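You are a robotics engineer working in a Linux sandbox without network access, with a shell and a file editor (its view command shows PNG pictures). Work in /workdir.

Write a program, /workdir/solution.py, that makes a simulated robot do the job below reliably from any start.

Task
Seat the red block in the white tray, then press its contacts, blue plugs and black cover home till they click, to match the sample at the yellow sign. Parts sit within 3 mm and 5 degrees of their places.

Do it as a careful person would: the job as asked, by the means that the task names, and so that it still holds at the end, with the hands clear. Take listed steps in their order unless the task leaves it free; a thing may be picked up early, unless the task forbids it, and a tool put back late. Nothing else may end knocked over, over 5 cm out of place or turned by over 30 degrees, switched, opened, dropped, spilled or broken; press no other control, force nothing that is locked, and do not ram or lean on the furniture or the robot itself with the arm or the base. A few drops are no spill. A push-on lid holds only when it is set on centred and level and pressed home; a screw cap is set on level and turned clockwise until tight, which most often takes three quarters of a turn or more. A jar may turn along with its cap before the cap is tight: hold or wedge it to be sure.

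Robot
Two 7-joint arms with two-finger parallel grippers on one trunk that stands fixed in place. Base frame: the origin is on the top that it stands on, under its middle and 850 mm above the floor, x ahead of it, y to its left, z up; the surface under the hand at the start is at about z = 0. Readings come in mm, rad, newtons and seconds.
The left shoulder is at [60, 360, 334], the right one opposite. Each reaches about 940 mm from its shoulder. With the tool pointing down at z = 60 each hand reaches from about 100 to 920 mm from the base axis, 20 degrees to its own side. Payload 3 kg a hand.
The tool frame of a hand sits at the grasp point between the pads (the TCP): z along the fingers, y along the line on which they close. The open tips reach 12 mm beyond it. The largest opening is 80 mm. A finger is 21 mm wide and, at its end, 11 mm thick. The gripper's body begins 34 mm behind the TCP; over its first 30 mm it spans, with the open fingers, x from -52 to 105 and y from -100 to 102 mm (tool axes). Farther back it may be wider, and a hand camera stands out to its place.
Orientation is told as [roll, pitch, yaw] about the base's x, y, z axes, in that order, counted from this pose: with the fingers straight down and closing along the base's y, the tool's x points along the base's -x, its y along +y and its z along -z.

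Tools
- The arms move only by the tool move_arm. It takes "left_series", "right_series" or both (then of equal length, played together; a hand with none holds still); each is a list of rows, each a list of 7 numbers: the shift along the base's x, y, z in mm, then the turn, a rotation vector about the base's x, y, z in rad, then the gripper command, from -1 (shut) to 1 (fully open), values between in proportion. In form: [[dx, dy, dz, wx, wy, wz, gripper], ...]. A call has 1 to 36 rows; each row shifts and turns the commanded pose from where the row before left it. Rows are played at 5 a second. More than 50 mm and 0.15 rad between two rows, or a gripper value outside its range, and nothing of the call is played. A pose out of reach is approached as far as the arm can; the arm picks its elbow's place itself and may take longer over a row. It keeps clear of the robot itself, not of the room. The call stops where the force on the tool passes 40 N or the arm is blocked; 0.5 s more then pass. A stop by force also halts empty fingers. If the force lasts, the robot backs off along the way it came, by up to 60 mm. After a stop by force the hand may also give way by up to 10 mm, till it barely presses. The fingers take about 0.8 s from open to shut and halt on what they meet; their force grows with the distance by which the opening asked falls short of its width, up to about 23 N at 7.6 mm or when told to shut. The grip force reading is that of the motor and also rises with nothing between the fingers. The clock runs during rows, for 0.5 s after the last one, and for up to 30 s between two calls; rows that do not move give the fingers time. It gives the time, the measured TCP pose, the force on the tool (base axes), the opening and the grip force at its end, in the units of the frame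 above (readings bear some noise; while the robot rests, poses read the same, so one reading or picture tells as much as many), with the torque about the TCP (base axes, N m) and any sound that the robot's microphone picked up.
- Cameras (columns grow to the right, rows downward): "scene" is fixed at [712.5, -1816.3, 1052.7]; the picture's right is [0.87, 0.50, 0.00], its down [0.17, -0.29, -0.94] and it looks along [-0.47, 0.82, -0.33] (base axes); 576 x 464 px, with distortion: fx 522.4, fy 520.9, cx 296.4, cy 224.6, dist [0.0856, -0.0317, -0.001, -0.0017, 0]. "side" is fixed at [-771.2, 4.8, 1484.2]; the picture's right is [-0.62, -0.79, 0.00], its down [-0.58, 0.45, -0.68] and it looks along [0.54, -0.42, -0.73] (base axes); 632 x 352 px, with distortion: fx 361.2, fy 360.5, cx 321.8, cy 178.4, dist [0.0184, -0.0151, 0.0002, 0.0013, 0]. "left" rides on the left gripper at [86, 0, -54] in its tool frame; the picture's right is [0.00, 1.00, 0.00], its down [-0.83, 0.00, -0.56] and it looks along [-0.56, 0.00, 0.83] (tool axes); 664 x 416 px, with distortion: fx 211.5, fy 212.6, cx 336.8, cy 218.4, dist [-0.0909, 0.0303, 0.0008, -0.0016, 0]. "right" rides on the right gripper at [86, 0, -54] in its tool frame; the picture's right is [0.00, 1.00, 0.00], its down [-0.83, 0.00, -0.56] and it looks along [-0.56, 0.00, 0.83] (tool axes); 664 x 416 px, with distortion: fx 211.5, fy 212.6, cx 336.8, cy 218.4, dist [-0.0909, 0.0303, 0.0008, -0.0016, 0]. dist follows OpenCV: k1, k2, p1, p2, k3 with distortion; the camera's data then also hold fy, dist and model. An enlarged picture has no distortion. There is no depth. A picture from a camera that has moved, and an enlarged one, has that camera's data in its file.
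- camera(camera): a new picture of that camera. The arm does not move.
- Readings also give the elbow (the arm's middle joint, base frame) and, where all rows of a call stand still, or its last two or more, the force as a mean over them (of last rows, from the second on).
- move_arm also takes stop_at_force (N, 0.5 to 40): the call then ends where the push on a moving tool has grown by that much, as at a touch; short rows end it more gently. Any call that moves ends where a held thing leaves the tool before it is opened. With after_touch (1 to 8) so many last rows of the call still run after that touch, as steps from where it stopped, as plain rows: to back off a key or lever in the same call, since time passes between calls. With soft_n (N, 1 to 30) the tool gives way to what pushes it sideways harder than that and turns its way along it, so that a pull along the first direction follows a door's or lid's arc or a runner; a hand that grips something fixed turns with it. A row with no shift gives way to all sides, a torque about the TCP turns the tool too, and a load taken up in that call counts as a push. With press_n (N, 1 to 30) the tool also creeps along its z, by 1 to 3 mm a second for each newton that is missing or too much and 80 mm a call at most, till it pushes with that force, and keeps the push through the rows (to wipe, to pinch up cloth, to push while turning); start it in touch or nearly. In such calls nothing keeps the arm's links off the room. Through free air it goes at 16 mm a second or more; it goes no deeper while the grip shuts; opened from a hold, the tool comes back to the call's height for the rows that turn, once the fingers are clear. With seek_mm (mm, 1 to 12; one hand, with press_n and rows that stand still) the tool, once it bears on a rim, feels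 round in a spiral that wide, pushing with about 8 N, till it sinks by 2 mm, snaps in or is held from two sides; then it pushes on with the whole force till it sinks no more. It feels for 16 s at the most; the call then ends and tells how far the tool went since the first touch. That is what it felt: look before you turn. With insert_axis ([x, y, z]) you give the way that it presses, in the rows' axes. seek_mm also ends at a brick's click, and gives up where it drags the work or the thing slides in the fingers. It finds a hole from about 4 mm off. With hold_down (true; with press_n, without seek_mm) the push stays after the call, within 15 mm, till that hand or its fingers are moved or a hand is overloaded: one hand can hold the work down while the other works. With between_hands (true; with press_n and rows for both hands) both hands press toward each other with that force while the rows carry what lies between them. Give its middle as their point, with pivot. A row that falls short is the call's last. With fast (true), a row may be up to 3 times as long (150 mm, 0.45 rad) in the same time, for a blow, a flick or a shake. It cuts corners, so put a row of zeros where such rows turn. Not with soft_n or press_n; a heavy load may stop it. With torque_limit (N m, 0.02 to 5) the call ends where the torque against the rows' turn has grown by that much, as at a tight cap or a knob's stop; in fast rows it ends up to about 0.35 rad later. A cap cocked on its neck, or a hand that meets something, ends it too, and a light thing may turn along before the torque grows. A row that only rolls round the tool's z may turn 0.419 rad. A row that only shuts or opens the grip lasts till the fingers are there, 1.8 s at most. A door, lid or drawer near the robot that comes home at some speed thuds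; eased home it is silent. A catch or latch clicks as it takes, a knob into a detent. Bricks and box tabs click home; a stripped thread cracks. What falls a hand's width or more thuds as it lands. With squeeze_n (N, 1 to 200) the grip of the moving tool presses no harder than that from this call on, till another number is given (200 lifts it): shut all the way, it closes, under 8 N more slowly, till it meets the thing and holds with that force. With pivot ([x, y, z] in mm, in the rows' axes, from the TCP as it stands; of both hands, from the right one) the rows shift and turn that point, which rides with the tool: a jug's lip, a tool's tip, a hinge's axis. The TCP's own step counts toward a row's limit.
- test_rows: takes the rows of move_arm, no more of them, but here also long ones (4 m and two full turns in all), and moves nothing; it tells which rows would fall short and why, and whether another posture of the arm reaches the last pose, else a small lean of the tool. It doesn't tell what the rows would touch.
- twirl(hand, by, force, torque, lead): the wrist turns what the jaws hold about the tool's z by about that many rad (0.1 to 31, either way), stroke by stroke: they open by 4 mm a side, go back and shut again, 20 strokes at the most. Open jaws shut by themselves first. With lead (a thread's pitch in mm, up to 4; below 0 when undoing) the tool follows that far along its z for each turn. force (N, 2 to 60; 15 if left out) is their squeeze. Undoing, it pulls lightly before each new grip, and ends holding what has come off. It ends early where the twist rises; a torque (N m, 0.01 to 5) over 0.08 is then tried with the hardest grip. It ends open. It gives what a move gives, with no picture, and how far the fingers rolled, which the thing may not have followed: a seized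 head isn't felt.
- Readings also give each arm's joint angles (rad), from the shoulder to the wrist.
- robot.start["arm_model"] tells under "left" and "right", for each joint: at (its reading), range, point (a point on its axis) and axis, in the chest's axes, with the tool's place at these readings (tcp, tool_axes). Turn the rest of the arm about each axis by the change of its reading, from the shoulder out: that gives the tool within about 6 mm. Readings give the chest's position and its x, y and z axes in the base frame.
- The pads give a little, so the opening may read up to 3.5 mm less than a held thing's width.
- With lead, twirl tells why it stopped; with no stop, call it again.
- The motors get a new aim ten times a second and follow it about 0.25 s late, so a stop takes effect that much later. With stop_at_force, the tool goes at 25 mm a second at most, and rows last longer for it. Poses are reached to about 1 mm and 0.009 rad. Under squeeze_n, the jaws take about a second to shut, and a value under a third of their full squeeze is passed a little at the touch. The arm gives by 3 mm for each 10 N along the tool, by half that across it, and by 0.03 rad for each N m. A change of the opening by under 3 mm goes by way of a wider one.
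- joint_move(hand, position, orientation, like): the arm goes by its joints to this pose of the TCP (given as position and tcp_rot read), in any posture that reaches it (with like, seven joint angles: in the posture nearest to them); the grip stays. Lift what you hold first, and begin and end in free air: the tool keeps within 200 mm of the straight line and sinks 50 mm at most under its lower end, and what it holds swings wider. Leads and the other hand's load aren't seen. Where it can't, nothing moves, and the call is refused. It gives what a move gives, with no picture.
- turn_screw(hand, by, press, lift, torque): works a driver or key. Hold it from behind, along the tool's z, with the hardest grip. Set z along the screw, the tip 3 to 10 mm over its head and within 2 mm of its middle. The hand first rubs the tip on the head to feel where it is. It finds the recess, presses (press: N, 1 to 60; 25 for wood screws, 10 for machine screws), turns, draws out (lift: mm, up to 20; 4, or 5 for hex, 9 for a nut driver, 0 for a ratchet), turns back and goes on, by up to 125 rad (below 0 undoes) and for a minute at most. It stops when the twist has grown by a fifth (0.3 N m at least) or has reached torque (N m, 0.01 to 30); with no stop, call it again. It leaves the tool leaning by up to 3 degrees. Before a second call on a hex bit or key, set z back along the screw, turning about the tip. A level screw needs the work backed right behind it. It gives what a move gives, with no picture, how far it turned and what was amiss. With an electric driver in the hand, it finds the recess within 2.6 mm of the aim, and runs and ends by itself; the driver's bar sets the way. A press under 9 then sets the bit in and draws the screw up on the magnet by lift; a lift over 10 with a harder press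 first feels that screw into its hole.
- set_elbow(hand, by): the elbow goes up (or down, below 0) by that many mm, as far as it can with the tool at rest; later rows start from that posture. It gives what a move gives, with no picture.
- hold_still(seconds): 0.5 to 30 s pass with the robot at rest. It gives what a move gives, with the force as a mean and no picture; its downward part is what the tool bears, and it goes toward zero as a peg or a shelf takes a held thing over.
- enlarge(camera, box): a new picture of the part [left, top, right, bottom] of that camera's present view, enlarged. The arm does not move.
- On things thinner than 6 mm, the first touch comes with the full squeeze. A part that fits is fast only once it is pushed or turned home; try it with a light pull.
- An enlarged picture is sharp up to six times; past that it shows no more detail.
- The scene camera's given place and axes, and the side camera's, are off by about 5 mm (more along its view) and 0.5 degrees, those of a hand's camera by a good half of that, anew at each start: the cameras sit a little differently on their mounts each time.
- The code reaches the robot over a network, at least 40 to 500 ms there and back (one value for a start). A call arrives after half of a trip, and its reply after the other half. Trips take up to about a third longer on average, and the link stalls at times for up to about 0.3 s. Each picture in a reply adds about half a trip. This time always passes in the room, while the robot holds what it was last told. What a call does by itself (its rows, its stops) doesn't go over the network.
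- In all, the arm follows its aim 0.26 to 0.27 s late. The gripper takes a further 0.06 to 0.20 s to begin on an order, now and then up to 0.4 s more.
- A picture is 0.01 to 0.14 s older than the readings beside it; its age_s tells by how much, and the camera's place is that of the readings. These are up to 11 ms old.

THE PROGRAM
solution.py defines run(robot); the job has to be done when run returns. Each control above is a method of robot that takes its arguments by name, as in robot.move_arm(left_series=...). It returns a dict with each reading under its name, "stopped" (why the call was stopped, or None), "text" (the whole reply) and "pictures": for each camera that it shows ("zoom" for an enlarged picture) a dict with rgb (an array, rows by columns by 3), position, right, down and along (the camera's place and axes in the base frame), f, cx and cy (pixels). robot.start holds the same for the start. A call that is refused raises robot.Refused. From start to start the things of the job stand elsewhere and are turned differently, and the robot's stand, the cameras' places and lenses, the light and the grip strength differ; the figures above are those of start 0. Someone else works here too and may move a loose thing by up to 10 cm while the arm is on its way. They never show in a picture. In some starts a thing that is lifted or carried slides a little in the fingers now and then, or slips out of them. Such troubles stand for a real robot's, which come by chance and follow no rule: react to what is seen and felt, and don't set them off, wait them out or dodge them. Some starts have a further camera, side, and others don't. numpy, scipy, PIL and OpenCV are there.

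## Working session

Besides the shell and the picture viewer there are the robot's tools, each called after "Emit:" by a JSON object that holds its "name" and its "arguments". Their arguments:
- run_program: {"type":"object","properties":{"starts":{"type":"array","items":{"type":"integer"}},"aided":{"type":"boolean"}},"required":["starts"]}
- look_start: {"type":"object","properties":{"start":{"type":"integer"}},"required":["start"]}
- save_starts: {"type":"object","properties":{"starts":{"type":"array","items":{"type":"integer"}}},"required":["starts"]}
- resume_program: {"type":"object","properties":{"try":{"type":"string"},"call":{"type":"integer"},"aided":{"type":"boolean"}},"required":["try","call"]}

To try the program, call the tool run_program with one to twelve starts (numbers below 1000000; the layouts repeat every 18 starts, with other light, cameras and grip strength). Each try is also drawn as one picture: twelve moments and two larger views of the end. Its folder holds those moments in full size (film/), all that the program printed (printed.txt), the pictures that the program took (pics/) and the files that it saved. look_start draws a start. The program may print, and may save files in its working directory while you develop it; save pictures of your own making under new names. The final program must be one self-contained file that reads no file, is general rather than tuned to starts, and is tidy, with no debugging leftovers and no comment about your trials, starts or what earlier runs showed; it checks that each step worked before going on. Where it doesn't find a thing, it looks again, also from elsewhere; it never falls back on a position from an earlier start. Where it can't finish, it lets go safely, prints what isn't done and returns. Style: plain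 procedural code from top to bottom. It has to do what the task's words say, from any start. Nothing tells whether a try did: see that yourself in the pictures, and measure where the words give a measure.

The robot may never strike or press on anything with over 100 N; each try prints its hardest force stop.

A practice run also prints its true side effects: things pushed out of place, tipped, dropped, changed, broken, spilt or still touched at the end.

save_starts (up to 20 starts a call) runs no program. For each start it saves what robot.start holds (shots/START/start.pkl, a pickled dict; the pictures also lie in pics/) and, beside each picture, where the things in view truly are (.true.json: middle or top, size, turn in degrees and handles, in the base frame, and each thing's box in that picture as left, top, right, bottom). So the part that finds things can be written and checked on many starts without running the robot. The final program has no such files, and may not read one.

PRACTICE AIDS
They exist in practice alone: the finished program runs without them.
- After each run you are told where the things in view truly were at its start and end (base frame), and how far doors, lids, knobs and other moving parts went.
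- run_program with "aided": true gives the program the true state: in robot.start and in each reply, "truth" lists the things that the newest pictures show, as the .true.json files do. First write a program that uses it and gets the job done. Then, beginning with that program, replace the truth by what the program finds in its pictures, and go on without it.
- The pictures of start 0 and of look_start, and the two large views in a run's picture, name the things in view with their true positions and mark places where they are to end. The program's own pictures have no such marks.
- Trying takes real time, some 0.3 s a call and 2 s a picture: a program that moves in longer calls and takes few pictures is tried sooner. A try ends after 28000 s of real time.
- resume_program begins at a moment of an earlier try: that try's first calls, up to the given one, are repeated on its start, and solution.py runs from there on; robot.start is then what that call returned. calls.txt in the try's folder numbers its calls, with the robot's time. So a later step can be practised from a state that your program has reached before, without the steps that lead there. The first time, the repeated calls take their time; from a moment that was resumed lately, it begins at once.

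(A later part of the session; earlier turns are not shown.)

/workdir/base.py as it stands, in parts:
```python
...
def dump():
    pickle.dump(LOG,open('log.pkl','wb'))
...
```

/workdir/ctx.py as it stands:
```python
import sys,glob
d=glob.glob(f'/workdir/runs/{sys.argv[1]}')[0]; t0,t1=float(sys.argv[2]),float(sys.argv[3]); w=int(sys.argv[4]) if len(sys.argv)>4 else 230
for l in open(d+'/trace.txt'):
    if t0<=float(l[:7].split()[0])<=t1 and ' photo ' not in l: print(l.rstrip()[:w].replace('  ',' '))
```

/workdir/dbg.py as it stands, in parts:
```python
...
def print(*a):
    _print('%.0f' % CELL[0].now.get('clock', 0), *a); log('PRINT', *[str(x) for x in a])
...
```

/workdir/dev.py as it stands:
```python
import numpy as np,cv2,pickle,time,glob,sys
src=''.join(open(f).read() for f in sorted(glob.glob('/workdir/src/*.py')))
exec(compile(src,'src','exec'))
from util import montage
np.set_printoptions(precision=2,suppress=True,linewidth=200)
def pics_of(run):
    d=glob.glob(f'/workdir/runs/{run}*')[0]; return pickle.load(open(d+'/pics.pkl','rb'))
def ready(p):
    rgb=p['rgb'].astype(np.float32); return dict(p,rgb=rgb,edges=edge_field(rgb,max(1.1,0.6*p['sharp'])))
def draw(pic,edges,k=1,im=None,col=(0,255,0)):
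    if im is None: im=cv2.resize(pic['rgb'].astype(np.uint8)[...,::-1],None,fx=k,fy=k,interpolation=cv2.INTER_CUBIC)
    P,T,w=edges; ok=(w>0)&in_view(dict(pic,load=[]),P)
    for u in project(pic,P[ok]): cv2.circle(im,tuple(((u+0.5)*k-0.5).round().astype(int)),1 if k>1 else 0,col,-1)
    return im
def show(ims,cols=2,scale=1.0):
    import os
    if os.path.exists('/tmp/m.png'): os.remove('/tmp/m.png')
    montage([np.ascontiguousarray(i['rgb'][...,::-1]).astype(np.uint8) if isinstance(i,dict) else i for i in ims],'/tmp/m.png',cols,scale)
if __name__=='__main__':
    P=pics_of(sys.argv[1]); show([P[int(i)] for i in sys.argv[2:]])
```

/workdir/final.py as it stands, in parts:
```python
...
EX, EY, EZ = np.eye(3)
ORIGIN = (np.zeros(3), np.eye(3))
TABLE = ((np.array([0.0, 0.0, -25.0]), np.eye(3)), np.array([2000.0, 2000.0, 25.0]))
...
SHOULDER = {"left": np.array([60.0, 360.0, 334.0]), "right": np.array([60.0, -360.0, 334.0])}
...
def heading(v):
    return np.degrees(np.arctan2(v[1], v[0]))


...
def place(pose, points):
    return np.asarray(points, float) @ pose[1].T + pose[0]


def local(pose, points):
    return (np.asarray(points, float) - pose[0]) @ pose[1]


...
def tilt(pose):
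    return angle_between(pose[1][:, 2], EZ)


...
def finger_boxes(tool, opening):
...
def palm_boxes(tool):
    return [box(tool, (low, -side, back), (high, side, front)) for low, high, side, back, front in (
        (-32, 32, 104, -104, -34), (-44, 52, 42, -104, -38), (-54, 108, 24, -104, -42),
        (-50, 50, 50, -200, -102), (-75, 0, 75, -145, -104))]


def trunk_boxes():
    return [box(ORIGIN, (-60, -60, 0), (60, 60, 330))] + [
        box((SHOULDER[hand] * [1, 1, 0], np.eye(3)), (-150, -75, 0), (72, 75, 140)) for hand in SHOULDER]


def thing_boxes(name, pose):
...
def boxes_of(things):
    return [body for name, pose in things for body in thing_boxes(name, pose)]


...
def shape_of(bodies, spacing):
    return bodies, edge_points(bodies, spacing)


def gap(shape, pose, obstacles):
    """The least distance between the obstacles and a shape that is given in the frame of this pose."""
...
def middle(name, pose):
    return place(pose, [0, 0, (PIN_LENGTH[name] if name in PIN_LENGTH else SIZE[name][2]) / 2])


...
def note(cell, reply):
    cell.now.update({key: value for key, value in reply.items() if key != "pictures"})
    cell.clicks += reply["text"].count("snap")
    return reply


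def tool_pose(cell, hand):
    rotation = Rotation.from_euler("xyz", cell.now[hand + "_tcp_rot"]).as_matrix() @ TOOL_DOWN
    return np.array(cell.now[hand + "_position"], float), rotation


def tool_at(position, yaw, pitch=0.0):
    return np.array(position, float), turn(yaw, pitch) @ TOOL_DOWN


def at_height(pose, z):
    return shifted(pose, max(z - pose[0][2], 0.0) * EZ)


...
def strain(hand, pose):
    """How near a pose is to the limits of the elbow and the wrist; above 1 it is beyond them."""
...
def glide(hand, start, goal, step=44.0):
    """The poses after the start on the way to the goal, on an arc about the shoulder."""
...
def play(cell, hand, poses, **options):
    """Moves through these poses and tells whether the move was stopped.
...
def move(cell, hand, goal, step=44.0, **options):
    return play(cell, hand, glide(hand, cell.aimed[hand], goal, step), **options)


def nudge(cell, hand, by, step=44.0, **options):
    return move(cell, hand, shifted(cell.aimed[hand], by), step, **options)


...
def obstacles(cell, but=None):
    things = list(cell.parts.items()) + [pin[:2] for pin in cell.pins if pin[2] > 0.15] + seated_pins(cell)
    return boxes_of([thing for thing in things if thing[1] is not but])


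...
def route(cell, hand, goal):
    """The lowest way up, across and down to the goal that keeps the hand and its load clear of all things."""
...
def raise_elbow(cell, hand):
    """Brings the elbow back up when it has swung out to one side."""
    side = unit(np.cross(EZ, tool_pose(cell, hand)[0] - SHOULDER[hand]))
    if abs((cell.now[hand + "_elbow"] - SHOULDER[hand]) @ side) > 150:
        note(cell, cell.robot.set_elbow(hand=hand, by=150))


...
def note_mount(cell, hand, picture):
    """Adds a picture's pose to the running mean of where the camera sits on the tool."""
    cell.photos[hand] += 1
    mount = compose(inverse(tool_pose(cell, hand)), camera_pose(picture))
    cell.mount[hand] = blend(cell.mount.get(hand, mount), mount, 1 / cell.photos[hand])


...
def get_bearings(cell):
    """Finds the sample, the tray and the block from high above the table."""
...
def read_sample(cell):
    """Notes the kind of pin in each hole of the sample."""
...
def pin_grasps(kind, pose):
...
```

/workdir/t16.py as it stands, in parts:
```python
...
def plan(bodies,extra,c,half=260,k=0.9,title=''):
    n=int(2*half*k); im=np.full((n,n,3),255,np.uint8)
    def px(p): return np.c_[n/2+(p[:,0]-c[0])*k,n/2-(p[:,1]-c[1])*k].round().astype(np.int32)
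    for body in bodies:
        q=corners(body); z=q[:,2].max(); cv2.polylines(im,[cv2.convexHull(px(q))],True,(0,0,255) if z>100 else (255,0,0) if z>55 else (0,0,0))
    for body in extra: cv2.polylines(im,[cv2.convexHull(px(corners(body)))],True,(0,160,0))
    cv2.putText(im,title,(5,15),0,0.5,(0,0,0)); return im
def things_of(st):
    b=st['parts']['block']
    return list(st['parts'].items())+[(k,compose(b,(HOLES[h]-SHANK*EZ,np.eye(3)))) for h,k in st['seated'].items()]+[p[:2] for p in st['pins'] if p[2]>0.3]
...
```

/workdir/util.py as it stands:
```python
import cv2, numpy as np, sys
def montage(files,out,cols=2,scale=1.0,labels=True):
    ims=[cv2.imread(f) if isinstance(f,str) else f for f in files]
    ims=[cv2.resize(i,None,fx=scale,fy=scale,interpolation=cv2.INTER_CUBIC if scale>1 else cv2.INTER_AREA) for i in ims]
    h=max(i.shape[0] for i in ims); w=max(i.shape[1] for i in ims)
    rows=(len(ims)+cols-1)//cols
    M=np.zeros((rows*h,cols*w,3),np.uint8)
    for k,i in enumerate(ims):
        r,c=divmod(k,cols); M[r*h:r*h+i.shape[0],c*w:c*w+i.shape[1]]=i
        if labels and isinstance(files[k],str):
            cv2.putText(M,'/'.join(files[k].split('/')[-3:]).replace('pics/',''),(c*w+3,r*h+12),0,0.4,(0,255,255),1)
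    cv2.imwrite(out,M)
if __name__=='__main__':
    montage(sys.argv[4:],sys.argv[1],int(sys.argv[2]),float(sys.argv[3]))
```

View /tmp/m.png

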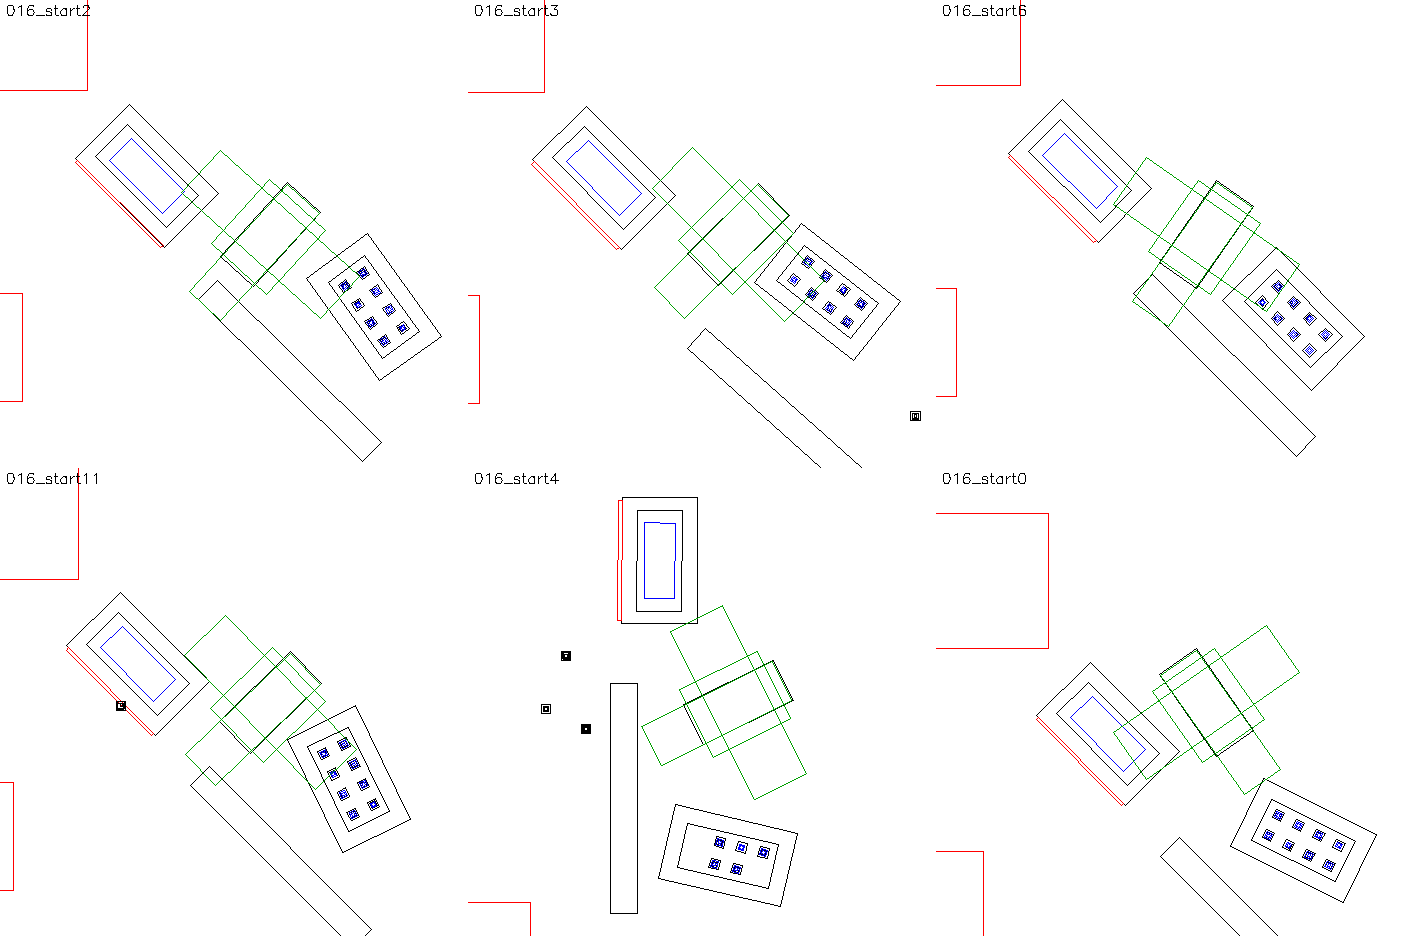

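```bash
cd /workdir && python3 ctx.py 016_start4 168 256 170 | grep -v "^ *[0-9.]* lower" | awk '/noway/{n++; if(n>3)next} !/noway/{if(n>3)print "   ... noway x" n; n=0} {print}'
```

```text
 168.8  play l 2 <389.9 -227.9 58.2|-117.8 -12.2 0.3> err [ -0.5  1.1 -13.6] F [-0.7 0.7 1.9] w 6.60 e62 [246. 154. 508.] ['the left tool went since the first touch:
 168.8 feel ['the left tool went since the first touch: [-0.6, 1.1, -13.4]', 'heard: snap', 'stopped in row 2 (left hand): it sank and bears again, or is held from two s
 169.8  play l 1 <389.9 -227.9 58.0|-117.8 -12.2 0.3> err [ 0.  0. -0.2] F [ 0. -0.2 0.6] w 12.60 e62 [246. 154. 508.]
 170.6  play l 1 <390.1 -228.3 96.7|-117.7 -12.2 0.3> err [ 0.2 -0.4 -1.4] F [ 0.5 0.1 -0.5] w 12.60 e60 [236. 168. 528.]
 170.6 == seat_pin 1 gold real 405 cpu 52
 173.4  play l 6 <194.5 -108.7 142.0|-134.9 0.1 0.3> err [-0.6 -0.8 0.6] F [-0.6 -0.1 -0.6] w 12.60 e22 [117. 241. 631.]
 176.2  play l 3 <111.3 -21.8 140.6|-135.2 -0.1 0.1> err [ 1.  1.2 -0.8] F [-0.2 0.3 0.4] w 12.60 e9 [ 77. 306. 657.]
 176.2 find_pins [pic28,pic29] g[149.3 -69.1 21.  0.3]:0.79 b[191.4 -79.  20.  1.4]:0.26 s[164.6 -65.5 21.3  2. ]:0.18 s[130.8 -98.8 20.8  3.9]:0.13
 176.2  noway l <149.2 -69.3 63.0|-135.0 0.0 -0.0> strain 0.38
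 176.2  noway l <149.2 -69.3 63.0|-120.0 0.0 -0.0> strain 0.38
 176.2  noway l <149.2 -69.3 63.0|-150.0 0.0 -0.0> strain 0.38
   ... noway x19
 185.9  play l 5 <148.4 -69.4 63.6|-150.0 -12.0 -0.2> err [-0.8 -0.1 -1.3] F [ 0.  0.3 -0.2] w 21.70 e322 [386. 372. 347.]
 185.9 elbow 321.90 [386.2 371.9 347.4]
 186.8 grasp gold <149.3 -69.0 -0.0|0.0 -0.1 0.3> [left,<149.3 -69.2 35.9|-150.0 -12.0 -0.0>] 22
 188.7  play l 4 4.0 <149.6 -69.7 36.3|-149.9 -12.0 -0.2> err [ 0.3 -0.2 0.4] F [-0.7 -0.1 0.4] w 21.70 e322 [386. 373. 320.]
 189.9  play l 1 <149.7 -69.7 36.3|-149.9 -12.0 -0.2> err [ 0.3 -0.1 0.2] F [-0.6 -0.2 0.1] w 4.60 e322 [386. 373. 320.]
 189.9 closed <7.4 -0.0 35.6|-0.0 12.0 -0.0> 4.60
 189.9  noway l <366.5 -223.4 115.1|-177.5 -12.0 -0.0> strain 0.59
 189.9  noway l <366.5 -223.4 115.1|167.5 -12.0 -0.0> strain 0.63
 189.9  noway l <366.4 -223.5 115.1|152.5 -12.0 0.0> strain 0.67
   ... noway x20
 189.9 == put_down left real 471 cpu 64
 199.6  play l 7 <150.2 -69.2 51.6|-150.0 -11.9 0.0> err [0.8 0.2 0.3] F [0.4 0.4 0.2] w 4.90 e321 [386. 370. 343.]
 199.6 elbow 321.17 [386. 370.4 343.1]
 202.8  play l 7 3.5 <149.8 -70.0 36.2|-150.0 -11.8 0.1> err [ 0.1 -0.7 3. ] F [ 0.2 -0.3 0.5] w 4.90 e319 [383. 375. 318.] ['stopped in row 7 (left hand): the force o
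 203.8  play l 1 <149.7 -70.0 36.1|-150.0 -11.8 0.1> err [-0.1 0. -0.1] F [-0.1 0. -0.1] w 17.00 e319 [383. 375. 318.]
 203.8 PRINT gold pin 2: its hole is out of reach with this grip
 203.8 == seat_pin 1 gold real 483 cpu 64
 203.8 == search_patch [149.8 -70.1 -0.2] real 483 cpu 64
 203.8  noway l <106.8 -206.9 211.2|-172.6 18.0 0.0> strain 0.33
 206.7  play l 9 <66.0 50.6 207.5|-172.4 19.7 0.1> err [-0.  0.2 -1.5] F [ 1.3 -0.3 0.3] w 17.00 e278 [338. 364. 506.]
 206.7 elbow 277.72 [337.7 363.9 506.4]
 210.2  play l 4 <139.7 -62.2 228.6|-172.7 4.9 -0.1> err [ 0.1 -0.1 0.6] F [0.7 0.9 0. ] w 17.00 e55 [118. 346. 658.]
 210.2  noway l <36.9 -93.8 197.0|-172.6 33.0 0.0> strain 0.33
 210.2  noway l <138.1 -157.9 223.4|-172.6 8.3 -0.0> strain 0.32
 210.2  noway l <65.5 -180.2 200.8|-172.6 28.3 0.0> strain 0.34
 210.2 find_pins [pic31,pic32] b[194.8 -91.9 18.4  1.9]:0.79 g[150. -70.1 20.1  0.9]:0.79 g[ 267.5 -114.8  20.3  0.8]:0.79 b[170.2 -11.6 18.7  0.5]:0.71 s[ 184
 218.2  play l 4 <251.3 -58.2 139.6|-159.6 -0.1 0.0> err [ 1.2 -1. -1. ] F [-0.3 -0.7 0.1] w 17.00 e-44 [ 67. 240. 639.]
 219.6  play l 3 <289.1 -168.1 139.7|-159.6 0.1 -0.3> err [-2.5 1.7 -0.9] F [ 0.1 0.4 -0.2] w 17.00 e-89 [ 53. 152. 589.]
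 219.6 find_pins [pic33,pic34] g[ 266.9 -114.8  20.5  0.7]:0.80 s[259.7 -86.5  5.4 90. ]:0.15 s[ 276.6 -115.8  19.7  4.8]:0.12
 225.7  play l 5 <266.8 -114.5 63.0|180.0 0.0 0.1> err [0.2 0.5 0.5] F [0.5 0.1 0.5] w 21.70 e-89 [ 57. 143. 578.]
 225.7 grasp gold <267.1 -114.7 -0.5|-0.0 -0.5 0.4> [left,<266.8 -114.9 33.5|-180.0 0.0 -0.0>] 22
 227.6  play l 4 4.0 <267.3 -114.3 33.3|-179.9 0.1 0.1> err [ 0.5 0.7 -0.2] F [1.3 0.6 0.7] w 21.70 e-90 [ 64. 125. 558.]
 228.8  play l 1 <267.3 -114.4 33.5|-179.9 0.1 0.1> err [0.3 0.3 0.1] F [-0.1 -0.2 -0.3] w 5.10 e-90 [ 64. 125. 558.]
 228.8 closed <-0.5 0.0 33.9|0.0 -0.1 -0.0> 5.10
 231.1  play l 7 <367.3 -224.2 112.4|167.2 0.0 0.2> err [ 0.6 -0.7 -0.2] F [1. 0.3 0.9] w 5.00 e-81 [104. 102. 528.]
 231.1 base pic36 <350.7 -232.7 14.8|167.5 -0.0 -0.0> 0.91
 233.2  play l 5 4.0 <366.5 -223.2 79.0|167.3 0.1 0.2> err [0.5 0.1 0.3] F [ 1.3 0.6 -0.4] w 5.00 e-88 [103. 90. 512.]
 235.4  play l 8 7.0 <366.1 -223.5 63.6|167.2 0.1 0.1> err [ 0.1 -0.2 0.7] F [ 0.9 -0.4 2.8] w 5.00 e-90 [104. 84. 503.]
 237.4  play l 6 16.0 <366.0 -223.5 56.5|167.3 0.1 0.1> err [-0. -0.2 8.2] F [-1.4 0.6 1.4] w 4.90 e-87 [106. 84. 501.] ['heard: snap', 'stopped in row 6 (left hand
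 238.6  play l 1 <366.0 -223.6 56.4|167.3 0.2 -0.4> err [ 0. -0.1 -0.1] F [ 0.2 0.1 -0.3] w 11.20 e-86 [108. 83. 502.]
 239.4  play l 1 <365.7 -222.4 95.7|167.3 0.3 -0.3> err [-0.3 1.1 -0.8] F [ 0.7 0. -0.6] w 11.20 e-84 [102. 98. 522.]
 239.4 == seat_pin 2 silver real 564 cpu 76
 239.4  noway l <160.2 -217.2 122.6|153.0 0.0 0.0> strain 0.53
 242.0  play l 5 <214.9 -109.2 121.6|152.8 -0.1 0.0> err [ 0.2 1.1 -1. ] F [0. 0.5 0.1] w 11.20 e-43 [ 66. 205. 623.]
 245.7  play l 13 <132.0 -132.4 121.9|-117.2 -0.3 0.0> err [-0.6 -0.7 -0.7] F [-0.5 0.5 0. ] w 11.20 e-65 [ 17. 206. 616.]
 245.7 find_pins [pic37,pic38] s[ 183.1 -162.9  5.1  93.2]:0.60 s[ 212.3 -162.5  25.5  1.8]:0.16 s[ 192.7 -162.8  20.3  0.9]:0.17
 245.7 PRINT silver pin 3: there is no room to take it
 245.7 == seat_pin 2 silver real 583 cpu 79
 250.0  play l 1 <129.2 -138.0 124.6|-112.3 0.0 0.0> err [ 0.2 -1.1 -0.7] F [-0.9 -0.1 -0.5] w 11.20 e-75 [ 7. 198. 616.]
 251.7  play l 3 <240.3 -183.6 125.4|-112.5 0.1 -0.2> err [ 0.3 -1.2 0.1] F [ 0.1 0.1 -0.5] w 11.20 e-80 [ 44. 155. 586.]
 251.7 find_pins [pic39,pic40] s[ 183.2 -162.8  5.  93.3]:0.58
 251.7 PRINT silver pin 3: there is no room to take it
 251.7 == seat_pin 2 silver real 596 cpu 83
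```

```bash
cd /workdir && python3 ctx.py 016_start5 85 135 210 ; echo; python3 ctx.py 016_start9 95 150 210;  echo; python3 ctx.py 016_start9 360 372 210; echo;  python3 ctx.py 016_start3 378 390 210
```

```text
 85.8  play r 1 <573.0 -86.1 21.9|4.5 0.2 -0.0> err [-0.7 -0.1 -0.1] F [ 0.6 0.1 -0.2] w 50.10 e-24 [ 296. -262. 538.]
 85.8 closed <-0.6 0.0 21.7|0.0 -0.3 0.0> 50.10
 90.9  play r 21 <435.0 95.2 106.2|132.1 0.2 -0.2> err [0.4 0.2 1.1] F [-0.2 0.2 -2.1] w 50.10 e-92 [ 266. -254. 564.]
 90.9 base pic14 <465.1 61.9 -0.7|132.4 -0.0 -0.0> 0.93
 92.4  play r 2 <465.8 61.6 85.2|132.6 0.1 -0.2> err [ 0.4 0.1 -0.8] F [-0.2 0.5 -1.7] w 50.10 e-94 [ 280. -267. 559.]
 92.4 held <-1.0 0.5 22.1|-0.5 -0.4 0.0>
 94.8  play r 5 5.0 <465.4 61.4 50.0|132.1 0.2 -0.2> err [-0.6 -0.2 0.6] F [ 0.4 0. -2.7] w 50.10 e-95 [ 292. -256. 538.]
 94.8 lower 0.62
 96.3  play r 9 7.0 <466.1 60.5 44.3|131.9 0.4 0.0> err [ 0.1 -1.1 10.7] F [ 0.4 0. -1.4] w 50.10 e-93 [ 294. -253. 537.] ['stopped in row 5 (right hand): the force on the tool changed by as muc']
 96.3 lower 7.92
 114.0  play r 2 <464.4 58.4 37.0|131.2 0.1 0.0> err [-1.7 -2.1 -7.3] F [-2.1 -1.6 7.5] w 50.10 e-93 [ 294. -251. 532.] ['the right tool went since the first touch: [-1.5, -2.5, -0.1]']
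 114.0 feel ['the right tool went since the first touch: [-1.5, -2.5, -0.1]']
 115.9  play r 1 <464.4 58.4 36.9|131.2 0.1 0.0> err [ 0.  0. -0.1] F [-0.5 -0.7 0.1] w 58.90 e-93 [ 294. -251. 532.]
 118.4  play r 5 <421.7 18.4 157.0|131.1 0.2 -0.1> err [-1.3 -1.2 -4.5] F [ 0.2 -1. -0.2] w 58.90 e-59 [ 204. -296. 621.]
 120.1  play r 3 <512.8 99.1 161.1|131.3 -0.3 0.6> err [-0.2 0.1 -0.4] F [0.1 0.9 0.4] w 58.90 e-86 [ 277. -263. 559.]
 120.1 best_part [pic16,pic17] block <463.9 59.9 14.4|131.6 0.2 -1.3> 0.75
 120.1 PRINT block: it does not sit flat in the tray
 120.1 == seat_block real 313 cpu 39
 120.1 == search_patch [465.1 61.9 14.3] real 313 cpu 39
 123.4  play r 11 <396.1 186.8 211.8|54.0 18.0 0.2> err [ 0.5 -0.1 -0.3] F [ 0.6 0. -0.2] w 58.90 e-53 [ 233. -179. 542.]
 125.9  play r 7 <611.8 39.7 210.3|54.2 19.9 0.2> err [1.4 0.2 0.4] F [-0.7 0.5 -0.3] w 58.90 e-24 [ 300. -216. 499.]
 128.0  play r 4 <477.0 63.1 228.3|53.8 5.0 -0.5> err [-0.9 -0.2 -0.5] F [-0.4 -0.6 -0.4] w 58.90 e-32 [ 204. -259. 613.]
 128.0 best_part [pic18,pic19,pic20] block None None
 128.0 find_part [pic18,pic19,pic20] block None None
 128.0 propped [pic18,pic19,pic20] block <463.4 58.8 15.0|131.7 0.1 1.2> 0.80
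 128.0 find_pins [pic18,pic19,pic20] g[357.5 55.3 21.  1.4]:0.68 g[393.  32.1 20.8  1.1]:0.66 s[438.6 -12.8 20.7  0.6]:0.44 s[346.2 66.3 21.2  4.4]:0.13 s[403.5 28.9 21.3  3.3]:0.15 s[372.1 51.

 101.4  play r 13 <571.3 -36.8 62.4|44.4 0.0 0.1> err [0.5 0.1 0.4] F [ 0.3 -0.2 -0.1] w 68.00 e-66 [ 296. -288. 542.]
 101.4 grasp block <570.8 -36.9 0.1|-135.6 -0.0 0.0> [right,<570.8 -36.9 22.6|44.4 0.0 -0.0>] 68
 104.7  play r 5 4.0 <570.7 -36.8 23.0|44.4 0.0 0.1> err [-0.  0.  0.4] F [-0.5 0.3 0.1] w 68.00 e-68 [ 315. -279. 522.]
 106.8  play r 1 <570.5 -36.7 23.3|44.4 0.0 0.2> err [-0.2 0.1 0.5] F [-0.8 -0.5 -0.5] w 49.80 e-68 [ 315. -279. 522.]
 106.8 closed <0.0 -0.0 23.1|-180.0 -0.1 0.0> 49.80
 111.0  play r 14 <506.1 49.3 105.2|-34.2 0.0 -0.1> err [ 0.5 -0.2 -1.2] F [ 0.  0.7 -1.1] w 49.80 e-23 [ 242. -224. 570.]
 111.0 base pic14 <468.0 75.1 -0.7|145.5 -0.0 0.0> 0.94
 113.4  play r 2 <467.7 75.4 87.5|-34.8 -0.1 -0.1> err [-0.3 0.3 0.1] F [-0.3 -0.5 -1.2] w 49.80 e-29 [ 236. -214. 568.]
 113.4 held <-0.1 0.2 23.3|-179.9 0.0 -0.1>
 116.5  play r 5 5.0 <468.4 75.0 49.5|-34.5 0.0 0.0> err [ 0.5 0.1 -1.1] F [-1.1 1.3 -0.8] w 49.80 e-31 [ 251. -202. 545.]
 116.5 lower -1.06
 118.8  play r 8 7.0 <468.9 75.1 43.9|-34.5 0.2 -0.0> err [1. 0.2 9.1] F [-0.3 -0.2 0.2] w 49.80 e-30 [ 252. -200. 545.] ['stopped in row 7 (right hand): the force on the tool changed by as muc']
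 118.8 lower 6.34
 123.3  play r 2 <467.7 74.7 44.2|-34.4 0.0 0.4> err [-1.2 -0.4 0.3] F [ 0.7 -0.2 1.5] w 49.80 e-32 [ 250. -204. 543.] ['the right tool went since the first touch: [-0.9, -0.4, 0.1]', 'stopped in row 2 (ri
 123.3 feel ['the right tool went since the first touch: [-0.9, -0.4, 0.1]', 'stopped in row 2 (right hand): it sank and bears again, or is held from two sides; the commanded pose is now the measured one']
 123.3 PRINT block: it did not go into the pocket
 123.3 == seat_block real 291 cpu 38
 125.9  play r 5 <505.1 50.2 106.3|-34.3 0.1 0.0> err [ 0.1 0.7 -0.3] F [-0.2 -0.8 -1.4] w 49.80 e-22 [ 239. -226. 570.]
 125.9 base pic16 <467.8 74.6 -0.7|145.5 -0.0 0.0> 0.94
 128.5  play r 2 <467.7 75.2 87.3|-34.3 0.1 0.1> err [ 0.1 0.8 -0.3] F [-0.2 -0.3 -1.6] w 49.80 e-28 [ 236. -213. 565.]
 128.5 held <0.0 0.2 29.0|-180.0 0.1 -0.0>
 131.4  play r 4 5.0 <468.2 73.6 56.7|-34.3 0.1 0.1> err [ 0.4 -0.7 0.4] F [ 0. -1.6 -1.3] w 49.80 e-27 [ 245. -203. 553.]
 131.4 lower 0.37
 134.4  play r 8 7.0 <467.7 75.1 44.1|-34.4 0.0 0.0> err [-0.1 0.8 3.6] F [-0.7 -0.1 1.1] w 49.80 e-29 [ 249. -200. 543.] ['stopped in row 8 (right hand): the force on the tool changed by as muc']
 134.4 lower 0.77
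 136.3  play r 1 <467.8 75.0 44.1|-34.5 0.0 0.0> err [ 0.1 -0.1 0. ] F [ 0.2 0.1 -0.3] w 59.00 e-29 [ 249. -200. 543.]
 140.0  play r 8 <473.4 12.2 160.7|10.5 0.1 0.2> err [-1.8 -2.6 -0.7] F [ 0.7 -0.4 0. ] w 59.00 e-32 [ 202. -275. 616.]
 142.8  play r 3 <453.3 132.3 160.3|10.2 0.2 0.0> err [-0. -0.5 -1.1] F [-0.4 0.7 0.5] w 59.00 e-41 [ 224. -220. 577.]
 142.8 best_part [pic18,pic19] block <467.0 74.2 15.0|145.5 0.1 0.7> 0.81
 142.8 == seat_pin 0 silver real 325 cpu 39
 147.7  play r 9 <438.1 -177.6 141.4|-9.4 -0.2 0.0> err [ 0.5 0.3 -0.1] F [-1.  0.  0.3] w 59.00 e-0 [ 132. -326. 649.]

 367.4  play r 12 <275.3 70.3 62.7|59.8 0.0 0.3> err [ 0.7 0.4 -0. ] F [-0.3 0.4 -0.9] w 22.40 e-70 [ 203. -230. 595.]
 367.4 grasp blue <274.8 69.3 0.2|-0.0 -0.2 -0.6> [right,<274.7 69.6 33.7|60.0 0.0 -0.0>] 22
 370.0  play r 4 4.0 <275.0 69.4 46.4|60.2 -0.6 0.3> err [ 0.3 -0.1 12.7] F [-0.2 -1.1 1.3] w 22.40 e-75 [ 212. -222. 587.] ['stopped in row 4 (right hand): the force on the tool changed by as muc']
 370.0 PRINT blue pin 4: the fingers did not get down to it
 370.0 == seat_pin 3 blue real 715 cpu 78
 370.0 == search_patch [274.8 69.3  0.2] real 715 cpu 78
 370.0  noway r <208.5 196.4 211.9|52.4 18.0 -0.0> strain 0.46

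 383.1  play r 18 <322.5 105.0 59.8|-134.9 -15.1 0.1> err [-0.3 0.6 -2.2] F [-0.1 0.5 0. ] w 58.60 e-155 [ 301. -248. 521.]
 383.1 elbow -154.94 [ 301.2 -247.9 520.8]
 385.1 grasp cover <347.3 128.7 -0.6|44.8 0.0 -0.0> [right,<317.4 99.1 18.7|-135.2 -15.0 0.0>] 58
 388.3  play r 6 4.0 <318.6 100.9 28.9|-135.1 -14.9 0.2> err [ 1.  2. 10.2] F [-1.2 0.1 1. ] w 58.60 e-35 [ 209. -166. 552.] ['stopped in row 6 (right hand): the force on the tool changed by as muc']
 388.3 PRINT cover: the fingers did not get down to it
 388.3 == seat_cover real 779 cpu 92
 388.3 == search_patch [347.3 128.7 -0.6] real 779 cpu 92
```

```bash
cd /workdir && cat > t17.py <<'E'
from dev import *
P=pics_of('016_start4'); p=P[41]; st=p['state']
print([(k,middle(k,q).round(),round(s,2)) for k,q,s in st['pins']])
pin=[q for q in st['pins'] if tilt(q[1])>45 and q[2]>0.4][0]
cell=SimpleNamespace(parts=st['parts'],pins=st['pins'],seated=st['seated'])
for c,tool,op in pin_grasps(*pin[:2]):
    print(op,[round(strain(h,tool),2) for h in SHOULDER],gap(shape_of(finger_boxes(ORIGIN,op),4),tool,obstacles(cell,pin[1])),gap(shape_of(palm_boxes(ORIGIN),8),tool,obstacles(cell)+[TABLE]),tool[0])
    for n,b in enumerate(palm_boxes(ORIGIN)): print('   ',n,[(t[0],round(gap(shape_of([b],8),tool,thing_boxes(*t)),1)) for t in list(st['parts'].items())+[q[:2] for q in st['pins']] if gap(shape_of([b],8),tool,thing_boxes(*t))<5])
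E
python3 t17.py | head -12; python3 ctx.py 016_start9 355 395 250; python3 ctx.py 016_start4 252 345 150 | grep -E "PRINT|grasp|==|noway" | awk '/noway/{n++; if(n>1)next} !/noway/{if(n>1)print "   ... noway x" n; n=0} {print}'
```

```text
[('silver', array([ 183., -163.,    5.]), np.float64(0.58)), ('blue', array([195., -92.,  18.]), np.float64(0.79)), ('gold', array([150., -70.,  20.]), np.float64(0.79)), ('blue', array([170., -12.,  19.]), np.float64(0.71)), ('silver', array([162., -67.,  21.]), np.float64(0.2)), ('silver', array([236., -58.,  25.]), np.float64(0.17)), ('silver', array([236., -88.,  25.]), np.float64(0.16)), ('silver', array([ 392., -350.,   20.]), np.float64(0.35)), ('silver', array([ 248., -340.,   21.]), np.float64(0.31))]
24 [np.float64(0.44), np.float64(1.07)] 6.393405705673121 1.021696131407218 [ 199.98 -165.24   13.3 ]
    0 [('silver', np.float64(1.0))]
    1 []
    2 []
    3 []
    4 []
16 [np.float64(0.44), np.float64(1.07)] 6.886285558668129 1.021696131407218 [ 199.98 -165.24   13.3 ]
    0 [('silver', np.float64(1.0))]
    1 []
    2 []
    3 []
 358.7  play r 13 <323.4 105.2 140.4|129.1 0.2 0.3> err [-0.6 0.5 0.5] F [-1.  0.2 -0.5] w 11.50 e-95 [ 223. -265. 603.]
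 358.7 find_pins [pic44,pic45] b[274.7 69.5 19.2  0.6]:0.78 b[256.6 38.1 19.7  0.9]:0.71 b[270.8 58.9 19.1  1.7]:0.24 b[248.1 37.4  5.9 92.2]:0.11
 367.4  play r 12 <275.3 70.3 62.7|59.8 0.0 0.3> err [ 0.7 0.4 -0. ] F [-0.3 0.4 -0.9] w 22.40 e-70 [ 203. -230. 595.]
 367.4 grasp blue <274.8 69.3 0.2|-0.0 -0.2 -0.6> [right,<274.7 69.6 33.7|60.0 0.0 -0.0>] 22
 370.0  play r 4 4.0 <275.0 69.4 46.4|60.2 -0.6 0.3> err [ 0.3 -0.1 12.7] F [-0.2 -1.1 1.3] w 22.40 e-75 [ 212. -222. 587.] ['stopped in row 4 (right hand): the force on the tool changed by as muc']
 370.0 PRINT blue pin 4: the fingers did not get down to it
 370.0 == seat_pin 3 blue real 715 cpu 78
 370.0 == search_patch [274.8 69.3  0.2] real 715 cpu 78
 370.0  noway r <208.5 196.4 211.9|52.4 18.0 -0.0> strain 0.46
 373.4  play r 7 <420.3 42.7 212.8|52.2 20.4 -0.3> err [ 0.9 -0.9 3.1] F [-0.5 -1.4 0.5] w 22.40 e-49 [ 214. -260. 605.]
 376.3  play r 4 <286.1 71.3 226.4|52.1 5.2 -0.4> err [-1.5 0.5 -2.3] F [0. 0.6 0.5] w 22.40 e-2 [ 101. -287. 648.]
 379.2  play r 4 <337.6 167.4 197.0|52.4 33.3 -0.1> err [-0.4 1.2 -0.6] F [-0.3 0.7 0.7] w 22.40 e-76 [ 248. -166. 520.]
 379.2 find_pins [pic47,pic48,pic49] b[256.6 38.  18.4  0.4]:0.76 b[274.9 69.3 18.6  0.7]:0.70 s[391.  81.3 28.5  2.4]:0.30 s[388.6 91.4 28.8  2. ]:0.25 s[263.  49.2 20.9  2.5]:0.16 s[276.1 56.6 20.8  1.4]:0.16 s[263.6 66.  21. 
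 391.4  play r 6 <206.1 71.4 138.3|53.6 0.1 0.0> err [-0.1 1.1 -1.1] F [ 0.5 0.1 -0.4] w 22.40 e-27 [ 121. -264. 641.]
 394.1  play r 3 <305.1 0.2 139.9|53.7 0.3 0.2> err [2. 0.6 0.5] F [0.3 0.2 1. ] w 22.40 e-8 [ 119. -288. 647.]
 394.1 find_pins [pic50,pic51] b[274.4 69.1 19.6  0.7]:0.78 b[256.1 37.7 19.4  0.9]:0.78 s[250.3 57.2 21.1  2.5]:0.28 b[264.3 63.7 18.2  6.3]:0.23 b[274.1 58.2 18.9  3.1]:0.18 s[288.1 69.8  4.9 89.7]:0.11
 267.6 grasp silver <395.4 -349.5 0.1|-0.0 -0.9 1.9> [left,<395.0 -350.4 36.1|135.0 12.0 -0.0>] 22
 282.0 == seat_pin 5 silver real 645 cpu 88
 284.5  noway l <215.6 -290.3 141.1|-143.4 0.0 0.0> strain 0.53
   ... noway x23
 296.0 grasp silver <250.1 -342.4 -0.5|-0.0 -0.6 0.9> [left,<249.8 -342.8 35.4|-135.0 -12.0 -0.0>] 22
 312.5 == seat_pin 6 silver real 710 cpu 95
 316.3 PRINT silver pin 7: there is no room to take it
 316.3 == seat_pin 6 silver real 724 cpu 98
 322.1 PRINT silver pin 7: there is no room to take it
 322.1 == seat_pin 6 silver real 738 cpu 102
 322.1 == survey real 738 cpu 102
```

```bash
cd /workdir && grep -n "" runs/016_start4/calls.txt | sed -n '1,4p;108,160p' | cut -c1-150
```

```text
1:1 4.6 s move_arm
2:2 4.7 s test_rows
3:3 8.3 s move_arm
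4:4 8.3 s enlarge
108:108 158.8 s test_rows
109:109 161.2 s move_arm
110:110 161.3 s enlarge
111:111 163.3 s move_arm
112:112 165.4 s move_arm
113:113 168.8 s move_arm
114:114 169.8 s move_arm
115:115 170.6 s move_arm
116:116 171.6 s test_rows
117:117 173.4 s move_arm
118:118 173.4 s enlarge
119:119 173.6 s test_rows
120:120 176.2 s move_arm
121:121 176.2 s enlarge
122:122 179.7 s test_rows
123:123 179.8 s test_rows
124:124 179.9 s test_rows
125:125 180.1 s test_rows
126:126 180.2 s test_rows
127:127 180.3 s test_rows
128:128 180.4 s test_rows
129:129 180.5 s test_rows
130:130 180.7 s test_rows
131:131 180.8 s test_rows
132:132 180.9 s test_rows
133:133 181.0 s test_rows
134:134 181.2 s test_rows
135:135 181.3 s test_rows
136:136 181.4 s test_rows
137:137 181.5 s test_rows
138:138 181.7 s test_rows
139:139 181.8 s test_rows
140:140 181.9 s test_rows
141:141 182.1 s test_rows
142:142 185.9 s move_arm
143:143 186.8 s set_elbow
144:144 186.8 s enlarge
145:145 188.7 s move_arm
146:146 189.9 s move_arm
147:147 190.3 s test_rows
148:148 190.7 s test_rows
149:149 191.0 s test_rows
150:150 191.4 s test_rows
151:151 191.7 s test_rows
152:152 192.1 s test_rows
153:153 192.6 s test_rows
154:154 193.0 s test_rows
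155:155 193.4 s test_rows
156:156 193.7 s test_rows
157:157 194.1 s test_rows
158:158 194.5 s test_rows
159:159 194.9 s test_rows
160:160 195.2 s test_rows
```

```bash
cd /workdir && cat > t18.py <<'E'
from t16 import *
P=pics_of('016_start9'); p=P[46]; st=p['state']
tool=tool_at((275,69.4,46.4),60.2)
print(st['parts']['sample'][0],heading(st['parts']['sample'][1][:,0]))
for n,b in enumerate(palm_boxes(ORIGIN)+finger_boxes(ORIGIN,22)): print(n,[(t[0],round(gap(shape_of([b],4),tool,thing_boxes(*t)),1)) for t in things_of(st) if gap(shape_of([b],8),tool,thing_boxes(*t))<25])
show([plan(boxes_of(things_of(st))+trunk_boxes(),palm_boxes(tool),tool[0],k=0.8),P[46],P[48],P[44]],2)
E
python3 t18.py; ls runs/016_start9/film
```

```text
[232.41 226.35  -0.39] 134.83405953010006
0 [('sample', np.float64(20.9))]
1 [('sample', np.float64(22.4))]
2 []
3 []
4 []
5 [('rack', np.float64(17.7)), ('blue', np.float64(23.6))]
6 []
7 []
8 [('blue', np.float64(24.2))]
9 []
10 []
00_0s.png
01_21s.png
02_72s.png
03_98s.png
04_126s.png
05_151s.png
06_191s.png
07_230s.png
08_289s.png
09_343s.png
10_434s.png
11_508s.png
```

View /tmp/m.png

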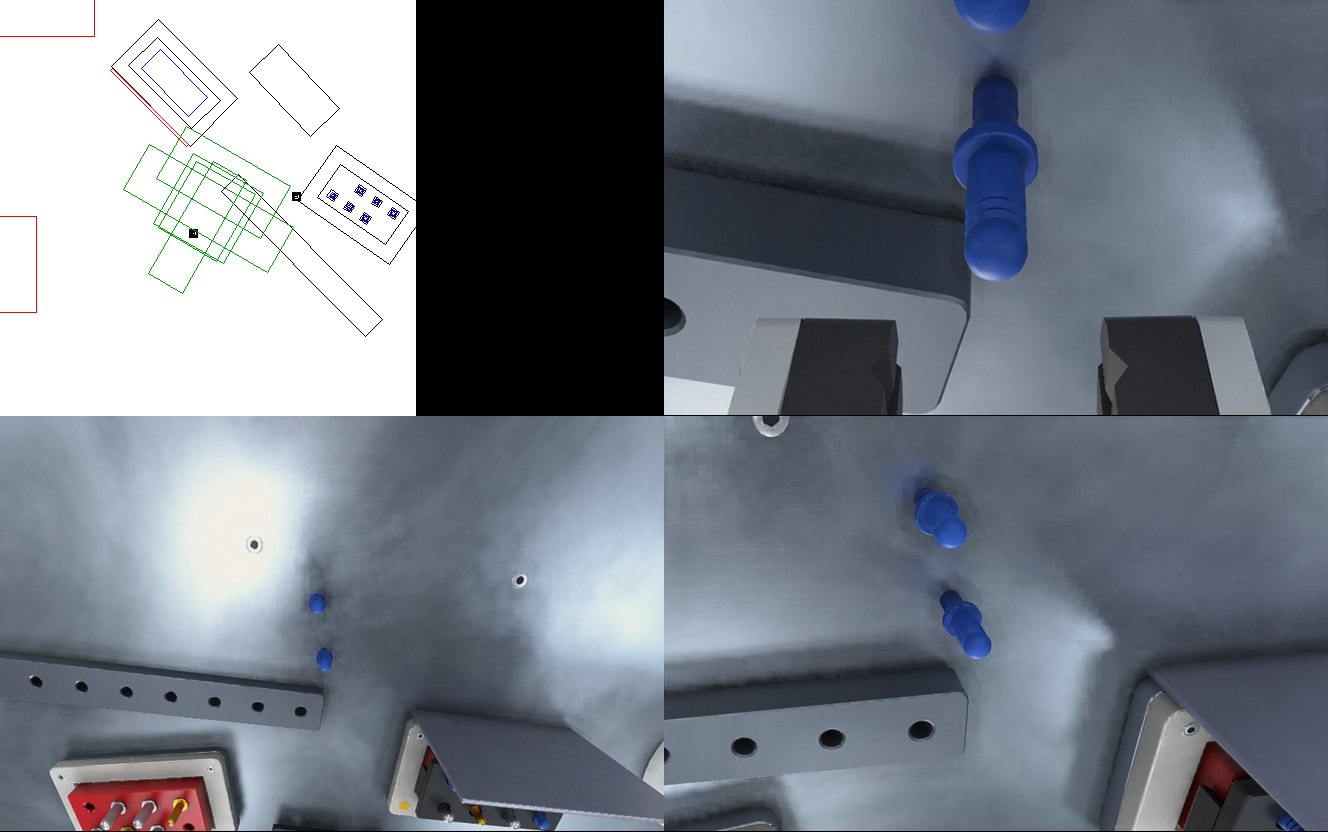

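```bash
cd /workdir && cat > x4.py <<'E'


def run(robot):
    import json
    cell = SimpleNamespace(
        robot=robot, now={}, aimed={}, opening={hand: 80.0 for hand in SHOULDER}, hand="right", load={}, clicks=0,
        mount={}, photos={hand: 0 for hand in SHOULDER}, correction={}, area=None, surveys=0, lost=None, tried=[], grips=[], misses=0,
        parts={}, pins=[], pattern=[], seated={}, joined=False, covered=False)
    note(cell, robot.start)
    for hand in SHOULDER:
        cell.aimed[hand] = tool_pose(cell, hand)
        note_mount(cell, hand, robot.start["pictures"][hand])
    get_bearings(cell); read_sample(cell)
    h = 'right'; S = cell.parts['sample']; corner = place(S, [-67, 44, 125]); out = -S[1][:, 0]
    rng = np.random.default_rng(int(robot.start['pictures']['right']['f'] * 1000))
    cell.opening[h] = 0.0
    easy = heading(corner - SHOULDER[h]) + 45
    res = []; first = True
    for tw in sorted(rng.uniform(-140, 140, 6)):
        for r in sorted(rng.uniform(0, 12) + np.array([30, 42, 54, 66, 82, 100])):
            p = corner + r * out
            top = tool_at([p[0], p[1], 101], easy + tw)
            if first: play(cell, h, route(cell, h, at_height(top, 160))); first = False
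            play(cell, h, glide(h, cell.aimed[h], at_height(cell.aimed[h], 118)) + glide(h, at_height(cell.aimed[h], 118), at_height(top, 118)) + [top])
            raise_elbow(cell, h)
            st = move(cell, h, tool_at([p[0], p[1], 37], easy + tw), 5.0, stop_at_force=3.5)
            q = local(tool_pose(cell, h), corner)
            res.append([*map(float, q), int(st), *cell.now[h + '_contact_force']])
            json.dump(res, open('probe.json', 'w'))
    nudge(cell, h, 100 * EZ)
E
cat final.py x4.py > solution.py
```

```text
(no output)
```

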